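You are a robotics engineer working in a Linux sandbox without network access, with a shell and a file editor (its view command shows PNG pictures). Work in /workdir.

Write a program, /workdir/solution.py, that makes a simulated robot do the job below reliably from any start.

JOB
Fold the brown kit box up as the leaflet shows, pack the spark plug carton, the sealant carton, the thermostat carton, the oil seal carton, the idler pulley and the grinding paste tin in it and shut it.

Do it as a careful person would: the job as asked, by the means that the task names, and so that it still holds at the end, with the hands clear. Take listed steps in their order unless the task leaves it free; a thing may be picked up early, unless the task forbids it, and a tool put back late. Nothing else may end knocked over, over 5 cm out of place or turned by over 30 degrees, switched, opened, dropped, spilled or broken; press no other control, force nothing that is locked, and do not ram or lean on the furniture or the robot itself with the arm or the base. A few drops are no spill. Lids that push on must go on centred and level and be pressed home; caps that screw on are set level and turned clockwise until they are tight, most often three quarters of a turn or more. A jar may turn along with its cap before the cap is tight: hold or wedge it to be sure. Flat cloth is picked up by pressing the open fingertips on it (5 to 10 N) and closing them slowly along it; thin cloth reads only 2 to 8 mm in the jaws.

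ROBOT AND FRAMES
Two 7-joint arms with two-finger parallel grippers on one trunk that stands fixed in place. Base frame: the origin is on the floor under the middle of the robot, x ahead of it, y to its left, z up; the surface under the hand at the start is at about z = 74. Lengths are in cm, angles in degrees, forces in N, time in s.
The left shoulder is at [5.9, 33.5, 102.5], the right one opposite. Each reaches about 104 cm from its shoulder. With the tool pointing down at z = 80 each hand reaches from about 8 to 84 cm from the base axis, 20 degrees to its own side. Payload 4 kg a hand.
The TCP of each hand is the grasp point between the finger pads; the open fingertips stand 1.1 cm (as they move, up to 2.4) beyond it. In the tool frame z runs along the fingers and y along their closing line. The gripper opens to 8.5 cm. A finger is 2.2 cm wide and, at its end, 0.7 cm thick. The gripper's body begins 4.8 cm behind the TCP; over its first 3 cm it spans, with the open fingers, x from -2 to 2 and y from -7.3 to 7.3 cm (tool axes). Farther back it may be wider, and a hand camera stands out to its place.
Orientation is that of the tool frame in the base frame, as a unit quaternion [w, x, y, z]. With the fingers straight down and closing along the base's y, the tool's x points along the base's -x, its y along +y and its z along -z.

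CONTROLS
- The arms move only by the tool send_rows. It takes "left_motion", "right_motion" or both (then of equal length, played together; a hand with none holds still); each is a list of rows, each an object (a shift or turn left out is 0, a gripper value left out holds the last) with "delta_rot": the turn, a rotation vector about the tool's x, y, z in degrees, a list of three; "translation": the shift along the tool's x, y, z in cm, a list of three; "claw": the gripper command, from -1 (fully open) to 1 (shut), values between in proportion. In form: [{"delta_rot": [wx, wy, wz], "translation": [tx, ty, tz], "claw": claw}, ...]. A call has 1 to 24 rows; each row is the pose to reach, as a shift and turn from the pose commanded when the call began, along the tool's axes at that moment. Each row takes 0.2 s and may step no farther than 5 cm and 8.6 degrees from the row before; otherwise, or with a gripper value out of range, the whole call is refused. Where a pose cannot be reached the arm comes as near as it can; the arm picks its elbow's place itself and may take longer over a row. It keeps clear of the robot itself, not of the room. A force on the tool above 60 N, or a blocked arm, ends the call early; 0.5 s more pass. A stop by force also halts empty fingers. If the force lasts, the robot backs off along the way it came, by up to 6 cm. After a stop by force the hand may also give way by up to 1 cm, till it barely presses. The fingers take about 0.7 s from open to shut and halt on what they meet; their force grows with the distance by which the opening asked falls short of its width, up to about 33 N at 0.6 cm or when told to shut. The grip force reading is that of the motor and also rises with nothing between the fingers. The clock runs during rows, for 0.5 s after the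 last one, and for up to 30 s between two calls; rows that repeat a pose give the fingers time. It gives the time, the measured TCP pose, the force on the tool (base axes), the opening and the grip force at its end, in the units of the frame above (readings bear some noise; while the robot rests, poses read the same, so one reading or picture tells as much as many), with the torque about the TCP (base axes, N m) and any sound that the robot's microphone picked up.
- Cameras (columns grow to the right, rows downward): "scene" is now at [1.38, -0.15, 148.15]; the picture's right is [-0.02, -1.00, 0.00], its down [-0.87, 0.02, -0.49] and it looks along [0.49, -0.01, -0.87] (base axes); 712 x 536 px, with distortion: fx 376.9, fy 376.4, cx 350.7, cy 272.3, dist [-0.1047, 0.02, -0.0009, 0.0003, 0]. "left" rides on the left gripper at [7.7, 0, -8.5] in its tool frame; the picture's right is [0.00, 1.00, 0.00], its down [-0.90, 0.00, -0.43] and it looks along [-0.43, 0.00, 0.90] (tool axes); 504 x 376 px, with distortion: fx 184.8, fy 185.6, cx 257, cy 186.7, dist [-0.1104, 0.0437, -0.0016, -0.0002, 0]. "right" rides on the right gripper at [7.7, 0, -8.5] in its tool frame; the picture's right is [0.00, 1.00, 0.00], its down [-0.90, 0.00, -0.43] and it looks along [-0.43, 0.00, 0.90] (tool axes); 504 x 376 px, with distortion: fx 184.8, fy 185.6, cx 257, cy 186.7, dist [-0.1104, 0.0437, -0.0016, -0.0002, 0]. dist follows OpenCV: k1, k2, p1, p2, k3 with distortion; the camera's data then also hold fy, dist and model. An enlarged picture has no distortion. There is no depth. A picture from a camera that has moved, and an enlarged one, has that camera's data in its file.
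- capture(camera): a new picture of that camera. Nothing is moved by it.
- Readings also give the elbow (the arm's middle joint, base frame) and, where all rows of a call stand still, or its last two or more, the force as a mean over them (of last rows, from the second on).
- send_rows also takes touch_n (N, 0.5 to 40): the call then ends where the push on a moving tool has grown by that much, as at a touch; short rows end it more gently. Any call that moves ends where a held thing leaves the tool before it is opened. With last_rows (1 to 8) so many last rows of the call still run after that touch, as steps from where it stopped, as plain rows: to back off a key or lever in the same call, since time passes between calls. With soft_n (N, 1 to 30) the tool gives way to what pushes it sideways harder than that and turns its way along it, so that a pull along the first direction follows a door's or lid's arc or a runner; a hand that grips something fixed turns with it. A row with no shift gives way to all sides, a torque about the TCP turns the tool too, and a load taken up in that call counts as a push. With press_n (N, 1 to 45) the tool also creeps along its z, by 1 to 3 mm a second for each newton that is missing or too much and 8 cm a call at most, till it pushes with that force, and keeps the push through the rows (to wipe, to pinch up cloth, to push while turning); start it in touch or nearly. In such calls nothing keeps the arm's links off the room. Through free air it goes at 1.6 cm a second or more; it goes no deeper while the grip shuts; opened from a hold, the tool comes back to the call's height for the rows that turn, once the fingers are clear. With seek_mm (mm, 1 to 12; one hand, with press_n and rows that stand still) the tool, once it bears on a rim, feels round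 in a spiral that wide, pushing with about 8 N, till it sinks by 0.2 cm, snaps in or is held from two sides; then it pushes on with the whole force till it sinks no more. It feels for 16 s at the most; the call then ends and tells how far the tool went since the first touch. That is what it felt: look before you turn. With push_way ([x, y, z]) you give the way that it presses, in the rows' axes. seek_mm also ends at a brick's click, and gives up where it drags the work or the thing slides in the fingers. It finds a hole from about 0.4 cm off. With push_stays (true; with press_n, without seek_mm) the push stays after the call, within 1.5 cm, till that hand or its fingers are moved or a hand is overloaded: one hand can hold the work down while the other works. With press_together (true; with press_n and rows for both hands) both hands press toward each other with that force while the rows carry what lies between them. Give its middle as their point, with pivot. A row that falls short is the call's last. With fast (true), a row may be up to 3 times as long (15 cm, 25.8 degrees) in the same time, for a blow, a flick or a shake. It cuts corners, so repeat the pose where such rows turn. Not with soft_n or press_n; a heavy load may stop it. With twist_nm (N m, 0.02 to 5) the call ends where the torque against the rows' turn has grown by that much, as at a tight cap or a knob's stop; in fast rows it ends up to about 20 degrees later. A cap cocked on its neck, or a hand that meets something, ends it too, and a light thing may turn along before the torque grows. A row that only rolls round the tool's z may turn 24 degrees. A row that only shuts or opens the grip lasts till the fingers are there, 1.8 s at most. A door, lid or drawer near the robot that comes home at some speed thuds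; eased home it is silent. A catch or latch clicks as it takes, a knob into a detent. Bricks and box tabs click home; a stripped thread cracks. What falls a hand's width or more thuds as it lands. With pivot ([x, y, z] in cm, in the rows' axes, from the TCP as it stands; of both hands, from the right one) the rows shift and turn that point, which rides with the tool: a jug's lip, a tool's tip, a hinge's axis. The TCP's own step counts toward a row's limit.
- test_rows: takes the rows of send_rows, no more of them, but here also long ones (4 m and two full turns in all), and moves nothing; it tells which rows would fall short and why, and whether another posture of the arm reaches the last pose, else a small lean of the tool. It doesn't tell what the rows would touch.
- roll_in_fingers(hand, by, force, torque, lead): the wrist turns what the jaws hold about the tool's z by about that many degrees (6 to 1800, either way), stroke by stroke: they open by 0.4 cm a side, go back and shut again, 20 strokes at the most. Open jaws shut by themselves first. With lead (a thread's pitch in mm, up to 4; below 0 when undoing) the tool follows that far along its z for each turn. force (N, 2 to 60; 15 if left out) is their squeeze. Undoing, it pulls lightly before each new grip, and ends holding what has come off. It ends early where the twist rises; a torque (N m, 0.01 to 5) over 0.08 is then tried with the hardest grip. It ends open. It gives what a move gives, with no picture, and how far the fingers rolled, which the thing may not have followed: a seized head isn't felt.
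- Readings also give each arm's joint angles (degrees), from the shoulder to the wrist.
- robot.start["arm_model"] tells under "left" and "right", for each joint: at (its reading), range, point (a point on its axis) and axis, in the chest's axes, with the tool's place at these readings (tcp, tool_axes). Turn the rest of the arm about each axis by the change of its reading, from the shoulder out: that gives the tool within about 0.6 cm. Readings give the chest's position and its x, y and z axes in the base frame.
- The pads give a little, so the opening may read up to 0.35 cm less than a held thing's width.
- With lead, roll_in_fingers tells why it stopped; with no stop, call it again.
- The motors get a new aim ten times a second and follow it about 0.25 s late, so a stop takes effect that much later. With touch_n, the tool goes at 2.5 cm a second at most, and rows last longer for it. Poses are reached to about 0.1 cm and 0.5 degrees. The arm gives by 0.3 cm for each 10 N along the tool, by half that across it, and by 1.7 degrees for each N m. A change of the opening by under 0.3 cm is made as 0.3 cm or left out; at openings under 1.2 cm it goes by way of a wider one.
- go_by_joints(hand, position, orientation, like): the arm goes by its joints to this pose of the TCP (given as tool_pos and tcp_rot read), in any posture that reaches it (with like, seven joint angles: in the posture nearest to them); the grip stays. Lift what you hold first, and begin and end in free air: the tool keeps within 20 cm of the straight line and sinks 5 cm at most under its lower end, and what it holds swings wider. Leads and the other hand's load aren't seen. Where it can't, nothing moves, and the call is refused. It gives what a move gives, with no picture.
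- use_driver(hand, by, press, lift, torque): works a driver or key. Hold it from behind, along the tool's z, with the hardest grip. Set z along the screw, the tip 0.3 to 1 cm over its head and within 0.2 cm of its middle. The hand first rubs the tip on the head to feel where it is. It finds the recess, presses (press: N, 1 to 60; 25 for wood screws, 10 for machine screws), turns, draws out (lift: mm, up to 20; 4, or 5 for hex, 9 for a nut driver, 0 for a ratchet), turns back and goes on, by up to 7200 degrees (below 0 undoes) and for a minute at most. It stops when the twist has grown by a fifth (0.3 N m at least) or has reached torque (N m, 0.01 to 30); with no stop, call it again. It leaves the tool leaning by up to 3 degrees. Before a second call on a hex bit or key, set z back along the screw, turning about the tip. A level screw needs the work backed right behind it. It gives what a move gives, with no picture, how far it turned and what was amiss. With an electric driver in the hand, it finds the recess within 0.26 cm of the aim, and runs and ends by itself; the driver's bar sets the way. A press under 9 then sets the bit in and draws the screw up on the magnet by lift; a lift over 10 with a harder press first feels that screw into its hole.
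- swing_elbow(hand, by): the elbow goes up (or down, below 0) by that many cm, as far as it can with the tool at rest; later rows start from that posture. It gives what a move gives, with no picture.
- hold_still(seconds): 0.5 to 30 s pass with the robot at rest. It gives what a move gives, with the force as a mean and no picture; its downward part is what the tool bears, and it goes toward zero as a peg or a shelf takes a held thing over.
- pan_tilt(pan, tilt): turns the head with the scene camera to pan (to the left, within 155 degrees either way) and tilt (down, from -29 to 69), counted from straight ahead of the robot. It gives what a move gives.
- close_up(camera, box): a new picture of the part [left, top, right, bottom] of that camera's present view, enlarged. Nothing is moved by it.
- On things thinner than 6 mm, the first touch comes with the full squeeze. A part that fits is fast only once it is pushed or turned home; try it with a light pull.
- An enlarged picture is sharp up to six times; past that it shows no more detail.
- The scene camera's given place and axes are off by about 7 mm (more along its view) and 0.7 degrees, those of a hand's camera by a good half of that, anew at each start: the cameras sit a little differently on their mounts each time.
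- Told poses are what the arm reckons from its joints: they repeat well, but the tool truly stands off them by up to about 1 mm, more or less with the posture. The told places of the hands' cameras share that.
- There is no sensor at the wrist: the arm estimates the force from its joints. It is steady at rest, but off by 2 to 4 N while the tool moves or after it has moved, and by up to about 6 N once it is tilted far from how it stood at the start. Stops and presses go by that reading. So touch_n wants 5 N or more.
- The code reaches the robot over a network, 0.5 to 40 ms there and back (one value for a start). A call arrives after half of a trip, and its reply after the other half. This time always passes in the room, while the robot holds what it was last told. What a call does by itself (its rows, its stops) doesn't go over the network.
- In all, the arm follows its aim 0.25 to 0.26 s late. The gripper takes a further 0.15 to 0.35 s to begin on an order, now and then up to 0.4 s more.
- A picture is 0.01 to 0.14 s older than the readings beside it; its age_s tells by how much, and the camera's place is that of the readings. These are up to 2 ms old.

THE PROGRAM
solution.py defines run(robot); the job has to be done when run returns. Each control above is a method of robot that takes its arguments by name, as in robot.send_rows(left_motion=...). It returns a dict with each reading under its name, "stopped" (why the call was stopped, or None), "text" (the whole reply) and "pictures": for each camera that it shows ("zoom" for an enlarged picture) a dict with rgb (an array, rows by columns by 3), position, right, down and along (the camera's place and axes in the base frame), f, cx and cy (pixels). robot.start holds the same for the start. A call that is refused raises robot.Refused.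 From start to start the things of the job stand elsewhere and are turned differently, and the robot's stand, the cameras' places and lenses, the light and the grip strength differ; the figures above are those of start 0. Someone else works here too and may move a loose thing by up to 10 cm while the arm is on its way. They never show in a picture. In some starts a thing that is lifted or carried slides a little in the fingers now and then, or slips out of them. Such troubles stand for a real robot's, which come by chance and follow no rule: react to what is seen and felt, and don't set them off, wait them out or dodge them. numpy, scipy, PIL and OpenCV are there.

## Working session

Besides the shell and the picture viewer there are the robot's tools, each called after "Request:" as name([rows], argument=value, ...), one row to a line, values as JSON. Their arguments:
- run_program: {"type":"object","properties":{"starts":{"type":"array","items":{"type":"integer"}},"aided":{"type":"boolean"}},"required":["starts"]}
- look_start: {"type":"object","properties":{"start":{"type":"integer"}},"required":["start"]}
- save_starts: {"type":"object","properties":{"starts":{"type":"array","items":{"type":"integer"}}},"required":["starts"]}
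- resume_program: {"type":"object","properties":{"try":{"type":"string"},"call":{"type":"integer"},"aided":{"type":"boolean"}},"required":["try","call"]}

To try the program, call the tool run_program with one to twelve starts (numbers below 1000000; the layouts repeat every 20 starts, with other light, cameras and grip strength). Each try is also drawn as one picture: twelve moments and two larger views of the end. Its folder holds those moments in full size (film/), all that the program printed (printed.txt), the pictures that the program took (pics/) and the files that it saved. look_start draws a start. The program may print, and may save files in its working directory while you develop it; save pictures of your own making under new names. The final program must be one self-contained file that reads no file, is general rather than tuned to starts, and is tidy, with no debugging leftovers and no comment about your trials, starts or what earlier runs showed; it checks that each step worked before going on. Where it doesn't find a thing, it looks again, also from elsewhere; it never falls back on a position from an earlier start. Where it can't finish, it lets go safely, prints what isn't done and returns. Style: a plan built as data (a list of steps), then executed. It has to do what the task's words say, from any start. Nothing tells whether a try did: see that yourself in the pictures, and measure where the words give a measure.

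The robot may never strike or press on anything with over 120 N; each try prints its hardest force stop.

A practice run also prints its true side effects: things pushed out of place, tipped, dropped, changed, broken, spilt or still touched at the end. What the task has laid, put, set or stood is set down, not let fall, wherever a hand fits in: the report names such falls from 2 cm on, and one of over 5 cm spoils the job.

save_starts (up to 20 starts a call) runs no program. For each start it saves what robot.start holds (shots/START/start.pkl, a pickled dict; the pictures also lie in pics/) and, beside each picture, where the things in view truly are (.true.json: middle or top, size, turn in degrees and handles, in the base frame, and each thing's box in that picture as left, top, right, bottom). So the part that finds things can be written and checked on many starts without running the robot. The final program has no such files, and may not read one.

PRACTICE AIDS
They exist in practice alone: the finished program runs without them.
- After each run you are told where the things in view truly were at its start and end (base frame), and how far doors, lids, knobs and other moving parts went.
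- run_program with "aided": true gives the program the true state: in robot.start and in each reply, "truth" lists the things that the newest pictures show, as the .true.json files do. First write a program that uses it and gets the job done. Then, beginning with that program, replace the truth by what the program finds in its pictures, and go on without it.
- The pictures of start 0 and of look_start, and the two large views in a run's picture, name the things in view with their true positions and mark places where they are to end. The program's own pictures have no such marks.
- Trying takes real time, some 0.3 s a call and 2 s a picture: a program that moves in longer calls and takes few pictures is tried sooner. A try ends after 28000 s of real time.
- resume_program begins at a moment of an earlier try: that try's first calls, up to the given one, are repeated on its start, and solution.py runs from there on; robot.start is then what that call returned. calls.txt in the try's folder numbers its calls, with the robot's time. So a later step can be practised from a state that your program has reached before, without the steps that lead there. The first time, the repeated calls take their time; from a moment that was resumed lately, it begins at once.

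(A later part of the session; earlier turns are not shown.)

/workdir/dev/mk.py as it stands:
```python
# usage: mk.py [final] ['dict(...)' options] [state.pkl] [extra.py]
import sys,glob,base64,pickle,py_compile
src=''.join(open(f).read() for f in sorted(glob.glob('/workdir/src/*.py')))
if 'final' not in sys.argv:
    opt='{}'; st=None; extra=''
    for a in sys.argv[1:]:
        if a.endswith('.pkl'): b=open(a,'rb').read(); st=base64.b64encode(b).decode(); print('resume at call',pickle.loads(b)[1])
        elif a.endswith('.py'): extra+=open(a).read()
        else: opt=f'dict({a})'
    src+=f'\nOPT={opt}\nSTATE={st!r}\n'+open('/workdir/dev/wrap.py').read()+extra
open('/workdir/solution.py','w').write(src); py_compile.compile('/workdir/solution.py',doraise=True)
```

Request:
resume_program(try="059_start101", call=118, aided=true)

```text
start 101: the program ran to its end; ended at 505 s after 127 calls; force stops 0; side effects: none; picture: runs/060_start101/film.png
truly, at the start (base frame, cm): brown kit box middle [43.4, -9.0, 74.1], turned 34.0 degrees; spark plug carton middle [35.4, 26.9, 75.2], turned 106.0 degrees; brown kit box inside top [43.3, -8.8, 74.3], turned 34.0 degrees; sealant carton middle [59.8, 19.9, 75.1], turned 33.0 degrees; thermostat carton middle [41.8, -51.0, 75.4], turned -20.0 degrees; oil seal carton middle [57.1, -33.6, 74.9], turned 37.0 degrees; idler pulley middle [71.4, -40.9, 75.2], turned 136.0 degrees; grinding paste tin middle [44.5, 31.5, 75.2], turned -20.0 degrees; brown kit box inner wall middle [52.7, -22.9, 74.1], turned to -0.0 degrees (shut 90.0, open 0.0); brown kit box wall top middle [51.0, -20.5, 74.1], turned to -0.0 degrees (shut 90.0, open 0.0); brown kit box right back ear middle [48.6, 7.4, 74.1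], turned to 0.0 degrees (shut 90.0, open 0.0); brown kit box left front ear middle [38.3, -25.3, 74.1], turned to -0.0 degrees (shut 90.0, open 0.0); brown kit box right lid wing middle [41.8, 15.7, 74.1], turned to 0.0 degrees (shut 90.0, open 0.0); brown kit box front wall middle [49.4, -18.0, 74.1], turned to -0.0 degrees (shut 90.0, open 0.0); brown kit box right side middle [54.5, -1.6, 74.1], turned to 0.0 degrees (shut 90.0, open 0.0); brown kit box back wall middle [37.4, 0.1, 74.1], turned to -0.0 degrees (shut 90.0, open 0.0)
truly, at the end (base frame, cm): brown kit box middle [47.2, -8.4, 74.1], turned 2.0 degrees; spark plug carton middle [40.9, -11.0, 75.5], turned 93.0 degrees; brown kit box inside top [47.2, -8.2, 74.3], turned 2.0 degrees; sealant carton middle [63.8, 24.5, 75.1], turned 32.0 degrees; thermostat carton middle [41.8, -51.0, 75.4], turned -20.0 degrees; oil seal carton middle [57.1, -33.6, 74.9], turned 37.0 degrees; idler pulley middle [40.8, -4.0, 75.5], turned 138.0 degrees; grinding paste tin middle [44.5, 31.5, 75.2], turned -20.0 degrees; brown kit box lid flap middle [46.2, 17.1, 87.0], turned to 65.0 degrees (shut 90.0, open 0.0); brown kit box lid middle [46.4, 10.8, 80.9], turned to -0.5 degrees (shut 90.0, open 0.0); brown kit box wall top middle [47.5, -16.2, 79.5], turned to 84.7 degrees (shut 90.0, open 0.0); brown kit box left lid wing middle [36.3, 9.6, 82.8], turned to 90.8 degrees (shut 90.0, open 0.0); brown kit box front wall middle [47.6, -16.6, 76.8], turned to 89.5 degrees (shut 90.0, open 0.0); brown kit box right lid wing middle [56.6, 10.5, 82.8], turned to 91.9 degrees (shut 90.0, open 0.0); brown kit box inner wall middle [47.5, -15.9, 76.9], turned to 94.5 degrees (shut 90.0, open 0.0); brown kit box left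 front ear middle [39.8, -16.6, 76.9], turned to 89.6 degrees (shut 90.0, open 0.0)
truly, parts that move: brown kit box inner wall turns from 90 (shut) to 0 (open) degrees: -0 at the start, -0 to 125.7 on the way, 94.5 at the end; brown kit box wall top turns from 90 (shut) to 0 (open) degrees: -0 at the start, -1.6 to 84.9 on the way, 84.7 at the end; brown kit box right back ear turns from 90 (shut) to 0 (open) degrees: 0 at the start, -75.7 to 156.3 on the way, 85.9 at the end; brown kit box left front ear turns from 90 (shut) to 0 (open) degrees: -0 at the start, -78.5 to 161.1 on the way, 89.6 at the end; brown kit box right lid wing turns from 90 (shut) to 0 (open) degrees: 0 at the start, 0 to 162.4 on the way, 91.9 at the end; brown kit box front wall turns from 90 (shut) to 0 (open) degrees: -0 at the start, -0.1 to 90.5 on the way, 89.5 at the end; brown kit box right side turns from 90 (shut) to 0 (open) degrees: 0 at the start, 0 to 160.3 on the way, 88.9 at the end; brown kit box back wall turns from 90 (shut) to 0 (open) degrees: -0 at the start, -0.3 to 86.8 on the way, 31.7 at the end
pack the sealant carton: a pose was out of reach
pack the sealant carton: a pose was out of reach
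pack the sealant carton: a pose was out of reach
Not done: pack the sealant carton
```

```bash
cd /workdir; d=$(ls -d runs/* | tail -1); echo $d; cut -d'|' -f1 $d/joints.txt | grep tip | sed 's/  */ /g'
```

```text
runs/060_start101
119 ld the near wing [ 43 22 12 122 -13 44 -113] tip[30 14 83] att[0 8 2] 
121 ld the near wing [ 40 33 8 126 -19 30 -107] tip[30 14 75] att[0 8 2] 
122 ld the near wing [ 38 33 10 119 -17 37 -106] tip[33 14 77] att[0 9 1] 
123 ld the near wing [ 46 31 16 126 -19 26 -105] tip[34 14 77] att[0 0 1] 
124 ld the near wing [ 41 36 15 119 -20 27 -102] tip[39 14 75] att[0 0 1] 
125 ld the near wing [ 49 26 20 125 -17 32 -108] tip[34 14 80] att[0 0 1] 
126 ld the near wing [ 30 24 26 107 -13 52 -89] tip[46 25 88] att[0 0 1] 
129 old the far wing [ 32 45 24 80 -18 52 -97] tip[63 15 83] att[ 0 -8 1] 
131 old the far wing [ 31 51 21 83 -21 42 -95] tip[63 15 75] att[ 0 -8 1] 
132 old the far wing [ 34 46 22 91 -20 39 -95] tip[60 15 78] att[ 0 -9 1] 
133 old the far wing [ 28 49 15 82 -15 50 -99] tip[59 15 77] att[ 0 -1 1] 
134 old the far wing [ 30 46 15 92 -16 43 -99] tip[54 15 75] att[0 0 1] 
135 old the far wing [ 28 47 16 80 -14 55 -99] tip[59 15 80] att[0 0 1] 
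136 old the far wing [ 25 24 19 106 -10 51 -92] tip[46 25 88] att[0 0 1] 
139 fold the flap [ 50 37 52 110 -27 50 -169] tip[46 26 83] att[ 8 0 92] 
141 fold the flap [ 48 47 50 113 -41 42 -157] tip[46 26 75] att[ 8 0 91] 
142 fold the flap [ 54 47 54 110 -38 47 -164] tip[46 23 77] att[ 9 0 92] 
143 fold the flap [ 45 43 45 112 -44 44 -156] tip[46 22 77] att[ 0 0 92] 
144 fold the flap [ 48 44 45 111 -44 44 -159] tip[46 20 76] att[ 0 0 92] 
145 fold the flap [ 47 39 48 112 -40 48 -158] tip[46 22 80] att[ 0 0 91] 
146 fold the flap [ 32 25 30 107 -15 53 -86] tip[46 26 88] att[0 0 1] 
149 raise the lid [ 19 24 12 127 -51 40 -58] tip[36 13 83] att[-25 3 3] 
151 raise the lid [ 17 28 9 128 -56 37 -52] tip[36 13 81] att[-25 3 3] 
152 raise the lid [ 13 36 4 130 -67 30 -39] tip[37 13 76] att[-25 3 3] 
153 raise the lid [ 80 49 51 81 -18 83 -124] tip[37 3 88] att[24 4 5] 
154 raise the lid [ 72 18 63 103 -31 69 -127] tip[40 10 98] att[-13 0 38] 
155 raise the lid [ 11 58 42 114 -79 87 -98] tip[46 19 78] att[-50 -2 92] 
156 raise the lid [ 41 38 44 113 -84 76 -132] tip[47 -1 92] att[-50 -2 92] 
157 raise the lid [ 6 57 45 112 -73 91 -98] tip[46 24 80] att[-50 -2 92] 
158 raise the lid [ 51 32 59 108 -32 59 -69] tip[46 25 88] att[0 0 2] 
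161 park plug carton [ 53 26 65 132 -37 42 -68] tip[35 31 84] att[ 0 0 17] 
164 park plug carton [ 42 33 52 136 -50 34 -56] tip[35 31 79] att[ 0 0 17] 
165 park plug carton [ 35 37 44 137 -61 29 -47] tip[35 31 75] att[ 0 0 17] 
166 park plug carton [ 35 37 44 137 -61 28 -47] tip[35 31 75] att[ 0 0 17] 
167 park plug carton [ 76 57 55 80 -48 68 -108] tip[ 43 -10 80] att[0 0 2] 
168 park plug carton [ 75 60 53 81 -51 63 -106] tip[ 43 -10 75] att[0 0 2] 
169 park plug carton [ 76 57 56 80 -48 68 -108] tip[ 43 -10 80] att[0 0 2] 
170 park plug carton [ 52 33 62 108 -34 60 -68] tip[46 26 88] att[0 0 2] 
190 the idler pulley [ 53 33 62 108 -34 60 -69] tip[46 25 89] att[0 0 2] 
201 e sealant carton [ 25 53 39 67 -32 71 -19] tip[66 26 85] att[ 0 0 -57] 
204 e sealant carton [ 25 56 37 72 -34 63 -18] tip[65 26 78] att[ 0 0 -57] 
205 e sealant carton [ 24 58 36 72 -35 60 -17] tip[66 26 75] att[ 0 0 -57] 
206 e sealant carton [ 24 58 36 72 -35 60 -17] tip[66 26 75] att[ 0 0 -57] 
207 e sealant carton [ 53 42 59 78 -36 79 -90] tip[55 13 94] att[0 0 6] 
208 e sealant carton [ 72 71 108 69 -78 112 -175] tip[49 -4 94] att[ 0 0 87] 
209 e sealant carton [ 57 54 85 78 -54 92 -66] tip[55 15 94] att[ 0 0 -4] 
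210 e sealant carton [ 34 65 65 72 -58 76 -6] tip[65 26 78] att[ 0 0 -56] 
211 e sealant carton [ 34 68 62 72 -59 73 -4] tip[65 26 75] att[ 0 0 -57] 
212 e sealant carton [ 34 64 65 71 -56 78 -6] tip[65 26 80] att[ 0 0 -57] 
213 e sealant carton [ 34 60 67 67 -54 84 -8] tip[65 26 86] att[ 0 0 -57] 
215 e sealant carton [ 61 52 91 109 -54 79 -47] tip[45 26 88] att[0 0 2] 
216 e sealant carton [ 34 61 65 68 -54 80 -8] tip[65 26 84] att[ 0 0 -57] 
219 e sealant carton [ 34 65 64 71 -57 76 -6] tip[65 26 78] att[ 0 0 -57] 
220 e sealant carton [ 34 68 63 72 -60 73 -4] tip[65 26 75] att[ 0 0 -57] 
221 e sealant carton [ 34 68 63 72 -60 73 -4] tip[65 26 75] att[ 0 0 -57] 
222 e sealant carton [ 60 56 87 78 -56 94 -78] tip[55 13 94] att[0 0 6] 
223 e sealant carton [ 71 74 114 69 -84 118 -175] tip[49 -4 94] att[ 0 0 88] 
224 e sealant carton [ 57 55 85 78 -55 93 -67] tip[56 15 94] att[ 0 0 -3] 
225 e sealant carton [ 34 65 64 72 -57 76 -6] tip[65 26 78] att[ 0 0 -57] 
226 e sealant carton [ 34 68 62 72 -59 73 -5] tip[65 26 75] att[ 0 0 -57] 
227 e sealant carton [ 35 64 65 71 -56 77 -6] tip[65 26 80] att[ 0 0 -57] 
228 e sealant carton [ 35 60 68 67 -53 84 -9] tip[65 26 86] att[ 1 0 -57] 
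230 e sealant carton [ 62 52 91 109 -53 79 -49] tip[45 25 88] att[1 0 3] 
231 e sealant carton [ 34 61 66 69 -54 81 -7] tip[65 26 84] att[ 0 0 -57] 
234 e sealant carton [ 34 65 63 71 -57 75 -6] tip[66 25 78] att[ 0 0 -57] 
235 e sealant carton [ 34 68 62 72 -59 73 -5] tip[66 26 75] att[ 0 0 -57] 
236 e sealant carton [ 34 68 62 72 -59 73 -5] tip[66 25 75] att[ 0 0 -57] 
237 e sealant carton [ 59 56 86 77 -56 94 -78] tip[55 13 94] att[0 0 6] 
238 e sealant carton [ 71 74 114 68 -83 117 -175] tip[49 -4 94] att[ 0 0 87] 
239 e sealant carton [ 57 55 85 78 -55 93 -67] tip[55 15 94] att[ 0 0 -4] 
240 e sealant carton [ 34 65 64 71 -58 76 -6] tip[66 26 78] att[ 0 0 -57] 
241 e sealant carton [ 34 68 62 72 -59 73 -5] tip[65 26 75] att[ 0 0 -57] 
242 e sealant carton [ 34 64 65 71 -56 78 -6] tip[65 26 80] att[ 0 0 -57] 
243 e sealant carton [ 34 60 67 67 -53 84 -8] tip[65 26 86] att[ 0 0 -58] 
245 e sealant carton [ 61 52 91 109 -53 79 -48] tip[45 26 88] att[0 0 2] 
```

```bash
cd /workdir; python3 dev/mk.py "true_hinges=1,last=12"
```

```text
(no output)
```

Request:
run_program(starts=[101], aided=true)

```text
start 101: the program ran to its end; ended at 255 s after 115 calls; force stops 0; side effects: none; picture: runs/061_start101/film.png
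truly, at the start (base frame, cm): brown kit box middle [43.4, -9.0, 74.1], turned 34.0 degrees; spark plug carton middle [35.4, 26.9, 75.2], turned 106.0 degrees; brown kit box inside top [43.3, -8.8, 74.3], turned 34.0 degrees; sealant carton middle [59.8, 19.9, 75.1], turned 33.0 degrees; thermostat carton middle [41.8, -51.0, 75.4], turned -20.0 degrees; oil seal carton middle [57.1, -33.6, 74.9], turned 37.0 degrees; idler pulley middle [71.4, -40.9, 75.2], turned 136.0 degrees; grinding paste tin middle [44.5, 31.5, 75.2], turned -20.0 degrees; brown kit box inner wall middle [52.7, -22.9, 74.1], turned to -0.0 degrees (shut 90.0, open 0.0); brown kit box wall top middle [51.0, -20.5, 74.1], turned to -0.0 degrees (shut 90.0, open 0.0); brown kit box right back ear middle [48.6, 7.4, 74.1], turned to 0.0 degrees (shut 90.0, open 0.0); brown kit box left front ear middle [38.3, -25.3, 74.1], turned to -0.0 degrees (shut 90.0, open 0.0); brown kit box right lid wing middle [41.8, 15.7, 74.1], turned to 0.0 degrees (shut 90.0, open 0.0); brown kit box front wall middle [49.4, -18.0, 74.1], turned to -0.0 degrees (shut 90.0, open 0.0); brown kit box right side middle [54.5, -1.6, 74.1], turned to 0.0 degrees (shut 90.0, open 0.0); brown kit box back wall middle [37.4, 0.1, 74.1], turned to -0.0 degrees (shut 90.0, open 0.0)
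truly, at the end (base frame, cm): brown kit box middle [47.0, -9.0, 74.2], turned 2.0 degrees; spark plug carton middle [35.1, 30.9, 75.2], turned 106.0 degrees; brown kit box inside top [47.0, -8.9, 74.3], turned 2.0 degrees; sealant carton middle [63.8, 24.9, 75.1], turned 33.0 degrees; thermostat carton middle [41.8, -51.0, 75.4], turned -20.0 degrees; oil seal carton middle [57.1, -33.6, 74.9], turned 37.0 degrees; idler pulley middle [71.4, -40.9, 75.2], turned 136.0 degrees; grinding paste tin middle [44.5, 31.5, 75.2], turned -20.0 degrees; brown kit box lid flap middle [46.0, 21.9, 74.2], turned to 0.0 degrees (shut 90.0, open 0.0); brown kit box wall top middle [47.3, -16.9, 79.5], turned to 85.0 degrees (shut 90.0, open 0.0); brown kit box front wall middle [47.3, -17.2, 76.8], turned to 89.5 degrees (shut 90.0, open 0.0); brown kit box lid middle [46.3, 12.1, 74.1], turned to 0.0 degrees (shut 90.0, open 0.0); brown kit box inner wall middle [47.3, -16.5, 76.9], turned to 94.2 degrees (shut 90.0, open 0.0); brown kit box right lid wing middle [58.5, 12.8, 74.2], turned to 0.0 degrees (shut 90.0, open 0.0); brown kit box left lid wing middle [34.1, 12.0, 74.2], turned to 0.4 degrees (shut 90.0, open 0.0); brown kit box back wall middle [46.7, 1.8, 74.2], turned to -0.0 degrees (shut 90.0, open 0.0)
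truly, parts that move: brown kit box inner wall turns from 90 (shut) to 0 (open) degrees: -0 at the start, -0 to 126.2 on the way, 94.2 at the end; brown kit box wall top turns from 90 (shut) to 0 (open) degrees: -0 at the start, -1.4 to 85.1 on the way, 85 at the end; brown kit box right back ear turns from 90 (shut) to 0 (open) degrees: 0 at the start, -75.3 to 157.1 on the way, 86.7 at the end; brown kit box left front ear turns from 90 (shut) to 0 (open) degrees: -0 at the start, -78.5 to 160.5 on the way, 89.6 at the end; brown kit box right lid wing turns from 90 (shut) to 0 (open) degrees: 0 at the start, 0 to 0 on the way, 0 at the end; brown kit box front wall turns from 90 (shut) to 0 (open) degrees: -0 at the start, -0.1 to 90.5 on the way, 89.5 at the end; brown kit box right side turns from 90 (shut) to 0 (open) degrees: 0 at the start, 0 to 160.2 on the way, 88.9 at the end; brown kit box back wall turns from 90 (shut) to 0 (open) degrees: -0 at the start, -0 to 0.3 on the way, -0 at the end
```

```bash
cd /workdir; d=$(ls -d runs/* | tail -1); echo $d; cut -d'|' -f1 $d/joints.txt | grep tip | sed 's/  */ /g'; cut -d'|' -f2 $d/joints.txt | grep tip | sed 's/  */ /g' | awk 'NR%4==0'
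```

```text
runs/061_start101
1 the wrists over [-38 3 -49 106 2 72 169] tip[ 36 28 102] att[ 0 0 90] 
2 the wrists over [ -49 48 -114 106 -137 -96 21] tip[ 36 28 102] att[0 0 0] 
5 find the blank [ -80 66 -119 123 -126 -99 38] tip[30 46 92] att[0 0 0] 
8 find the blank [ -16 41 -91 118 -135 -70 -4] tip[29 12 91] att[0 0 0] 
11 find the blank [ 23 33 -50 117 -144 -46 -94] tip[25 2 83] att[ 0 0 90] 
14 clear the way [ -41 44 -78 128 -126 -56 2] tip[35 27 84] att[ 0 0 17] 
16 clear the way [ -34 48 -68 131 -115 -50 -7] tip[35 27 79] att[ 0 0 17] 
17 clear the way [ -30 52 -62 132 -107 -47 -12] tip[35 27 75] att[ 0 0 17] 
18 clear the way [ -30 51 -62 132 -107 -46 -13] tip[35 27 75] att[ 0 0 17] 
19 clear the way [ -43 47 -72 132 -117 -51 1] tip[35 31 79] att[ 0 0 17] 
20 clear the way [ -38 51 -63 134 -106 -46 -7] tip[35 31 75] att[ 0 0 17] 
21 clear the way [ -44 46 -72 132 -118 -52 2] tip[35 31 80] att[ 0 0 17] 
22 clear the way [ -48 43 -79 129 -126 -56 8] tip[35 31 84] att[ 0 0 17] 
24 clear the way [ -34 24 -89 134 -148 -50 -20] tip[24 19 89] att[ 0 0 34] 
25 clear the way [ -19 69 -80 75 -113 -86 93] tip[61 21 85] att[ 0 0 -56] 
27 clear the way [ -18 73 -77 77 -110 -82 92] tip[62 21 78] att[ 0 0 -57] 
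28 clear the way [ -18 76 -76 78 -107 -79 91] tip[62 21 75] att[ 0 0 -57] 
29 clear the way [ -18 76 -76 78 -107 -79 91] tip[62 21 75] att[ 0 0 -57] 
30 clear the way [ -21 74 -78 68 -109 -85 102] tip[65 26 79] att[ 0 0 -57] 
31 clear the way [ -21 78 -76 70 -107 -81 100] tip[66 26 75] att[ 0 0 -57] 
32 clear the way [ -21 74 -79 68 -109 -86 102] tip[65 26 80] att[ 0 0 -57] 
33 clear the way [ -20 71 -80 66 -111 -89 103] tip[65 26 85] att[ 0 0 -57] 
35 clear the way [ -34 24 -89 134 -148 -50 -21] tip[24 19 89] att[ 0 0 34] 
36 first side wall [ 24 40 -44 112 -109 -28 -60] tip[ 38 -11 83] att[-21 -14 34] 
38 first side wall [ 34 46 -29 115 -77 -18 -93] tip[ 38 -11 75] att[-21 -14 34] 
43 first side wall [ -35 24 -89 134 -149 -50 -19] tip[24 19 88] att[ 0 0 34] 
53 second side wall [ -2 66 -71 84 -125 -52 19] tip[52 -8 83] att[-25 0 0] 
55 second side wall [ -1 72 -65 86 -119 -43 17] tip[52 -8 75] att[-25 0 0] 
60 second side wall [ -33 48 -77 104 -130 -71 31] tip[46 25 88] att[0 0 0] 
63 far front ear in [ -7 61 -71 97 -124 -46 12] tip[47 -5 83] att[-25 0 0] 
65 far front ear in [ -4 66 -62 100 -115 -35 8] tip[47 -5 75] att[-25 0 0] 
68 far front ear in [ -33 48 -77 104 -130 -71 31] tip[47 25 88] att[0 0 1] 
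71 ear front ear in [ -6 61 -71 97 -124 -46 12] tip[47 -5 83] att[-25 0 0] 
73 ear front ear in [ -4 66 -62 100 -114 -35 7] tip[47 -5 75] att[-25 -1 0] 
76 ear front ear in [ -33 48 -77 104 -130 -71 31] tip[46 25 88] att[0 0 1] 
79 far back ear in [ -7 72 -74 64 -130 -65 42] tip[64 0 83] att[-25 0 0] 
81 far back ear in [ -8 77 -70 67 -126 -58 41] tip[64 0 76] att[-25 -1 1] 
82 far back ear in [ -6 73 -68 81 -122 -49 26] tip[57 -4 76] att[-25 -1 0] 
83 far back ear in [ -17 68 -74 87 -127 -54 32] tip[56 4 82] att[-25 0 0] 
84 far back ear in [ -33 48 -76 104 -130 -71 31] tip[47 25 88] att[0 0 1] 
87 near back ear in [ -6 41 -66 130 -114 -22 -18] tip[29 0 83] att[-25 0 0] 
89 near back ear in [ 4 48 -51 133 -73 -16 -54] tip[29 0 76] att[-25 0 0] 
90 near back ear in [ 32 40 -8 118 -64 17 -67] tip[37 -5 76] att[-25 0 0] 
91 near back ear in [ 25 28 -2 123 -54 27 -68] tip[37 3 82] att[-25 0 0] 
92 near back ear in [ 29 25 24 105 -13 53 -89] tip[47 25 88] att[0 0 0] 
95 ll over the ears [ 34 37 5 98 -41 38 -89] tip[47 -6 83] att[-25 0 0] 
97 ll over the ears [ 29 47 -2 101 -49 27 -78] tip[47 -6 75] att[-25 0 0] 
105 ll over the ears [ 36 33 1 110 -47 29 -86] tip[40 -5 82] att[-25 0 1] 
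106 ll over the ears [ 42 41 -16 109 -52 -4 -88] tip[ 40 -18 80] att[-30 -15 0] 
111 ll over the ears [ 19 33 -29 123 -49 -4 -81] tip[40 -5 83] att[-28 -15 0] 
113 ll over the ears [ 24 24 18 106 -9 52 -92] tip[47 25 88] att[0 0 0] 
 [ -22 60 -91 93 -120 -90 20] tip[ 49 -18 91] att[0 0 0]
 [ -1 73 -79 85 -101 -75 42] tip[55 -1 78] att[ 5 -7 34]
 [ -31 66 -90 85 -114 -92 69] tip[ 56 -28 88] att[ 0 0 34]
 [ -6 68 -78 75 -114 -85 24] tip[57 -9 83] att[0 0 0]
 [ -6 63 -76 114 -121 -66 -6] tip[32 -9 78] att[0 9 0]
 [ -45 52 -84 105 -126 -76 37] tip[ 46 -32 88] att[0 0 0]
 [ -40 73 -83 91 -125 -64 47] tip[ 56 -22 82] att[25 0 0]
 [ -35 62 -70 130 -103 -33 5] tip[ 37 -14 76] att[25 0 0]
 [ -33 70 -70 112 -114 -41 24] tip[ 47 -13 75] att[25 0 0]
 [ -44 50 -80 104 -128 -74 39] tip[ 47 -32 88] att[0 0 0]
 [ -32 72 -84 110 -105 -79 106] tip[ 47 -25 77] att[ 0 0 91]
 [ -52 108 -101 100 -117 -64 143] tip[ 51 -17 80] att[58 1 91]
 [ -19 75 -82 97 -104 -80 105] tip[ 52 -17 76] att[ 0 0 91]
```

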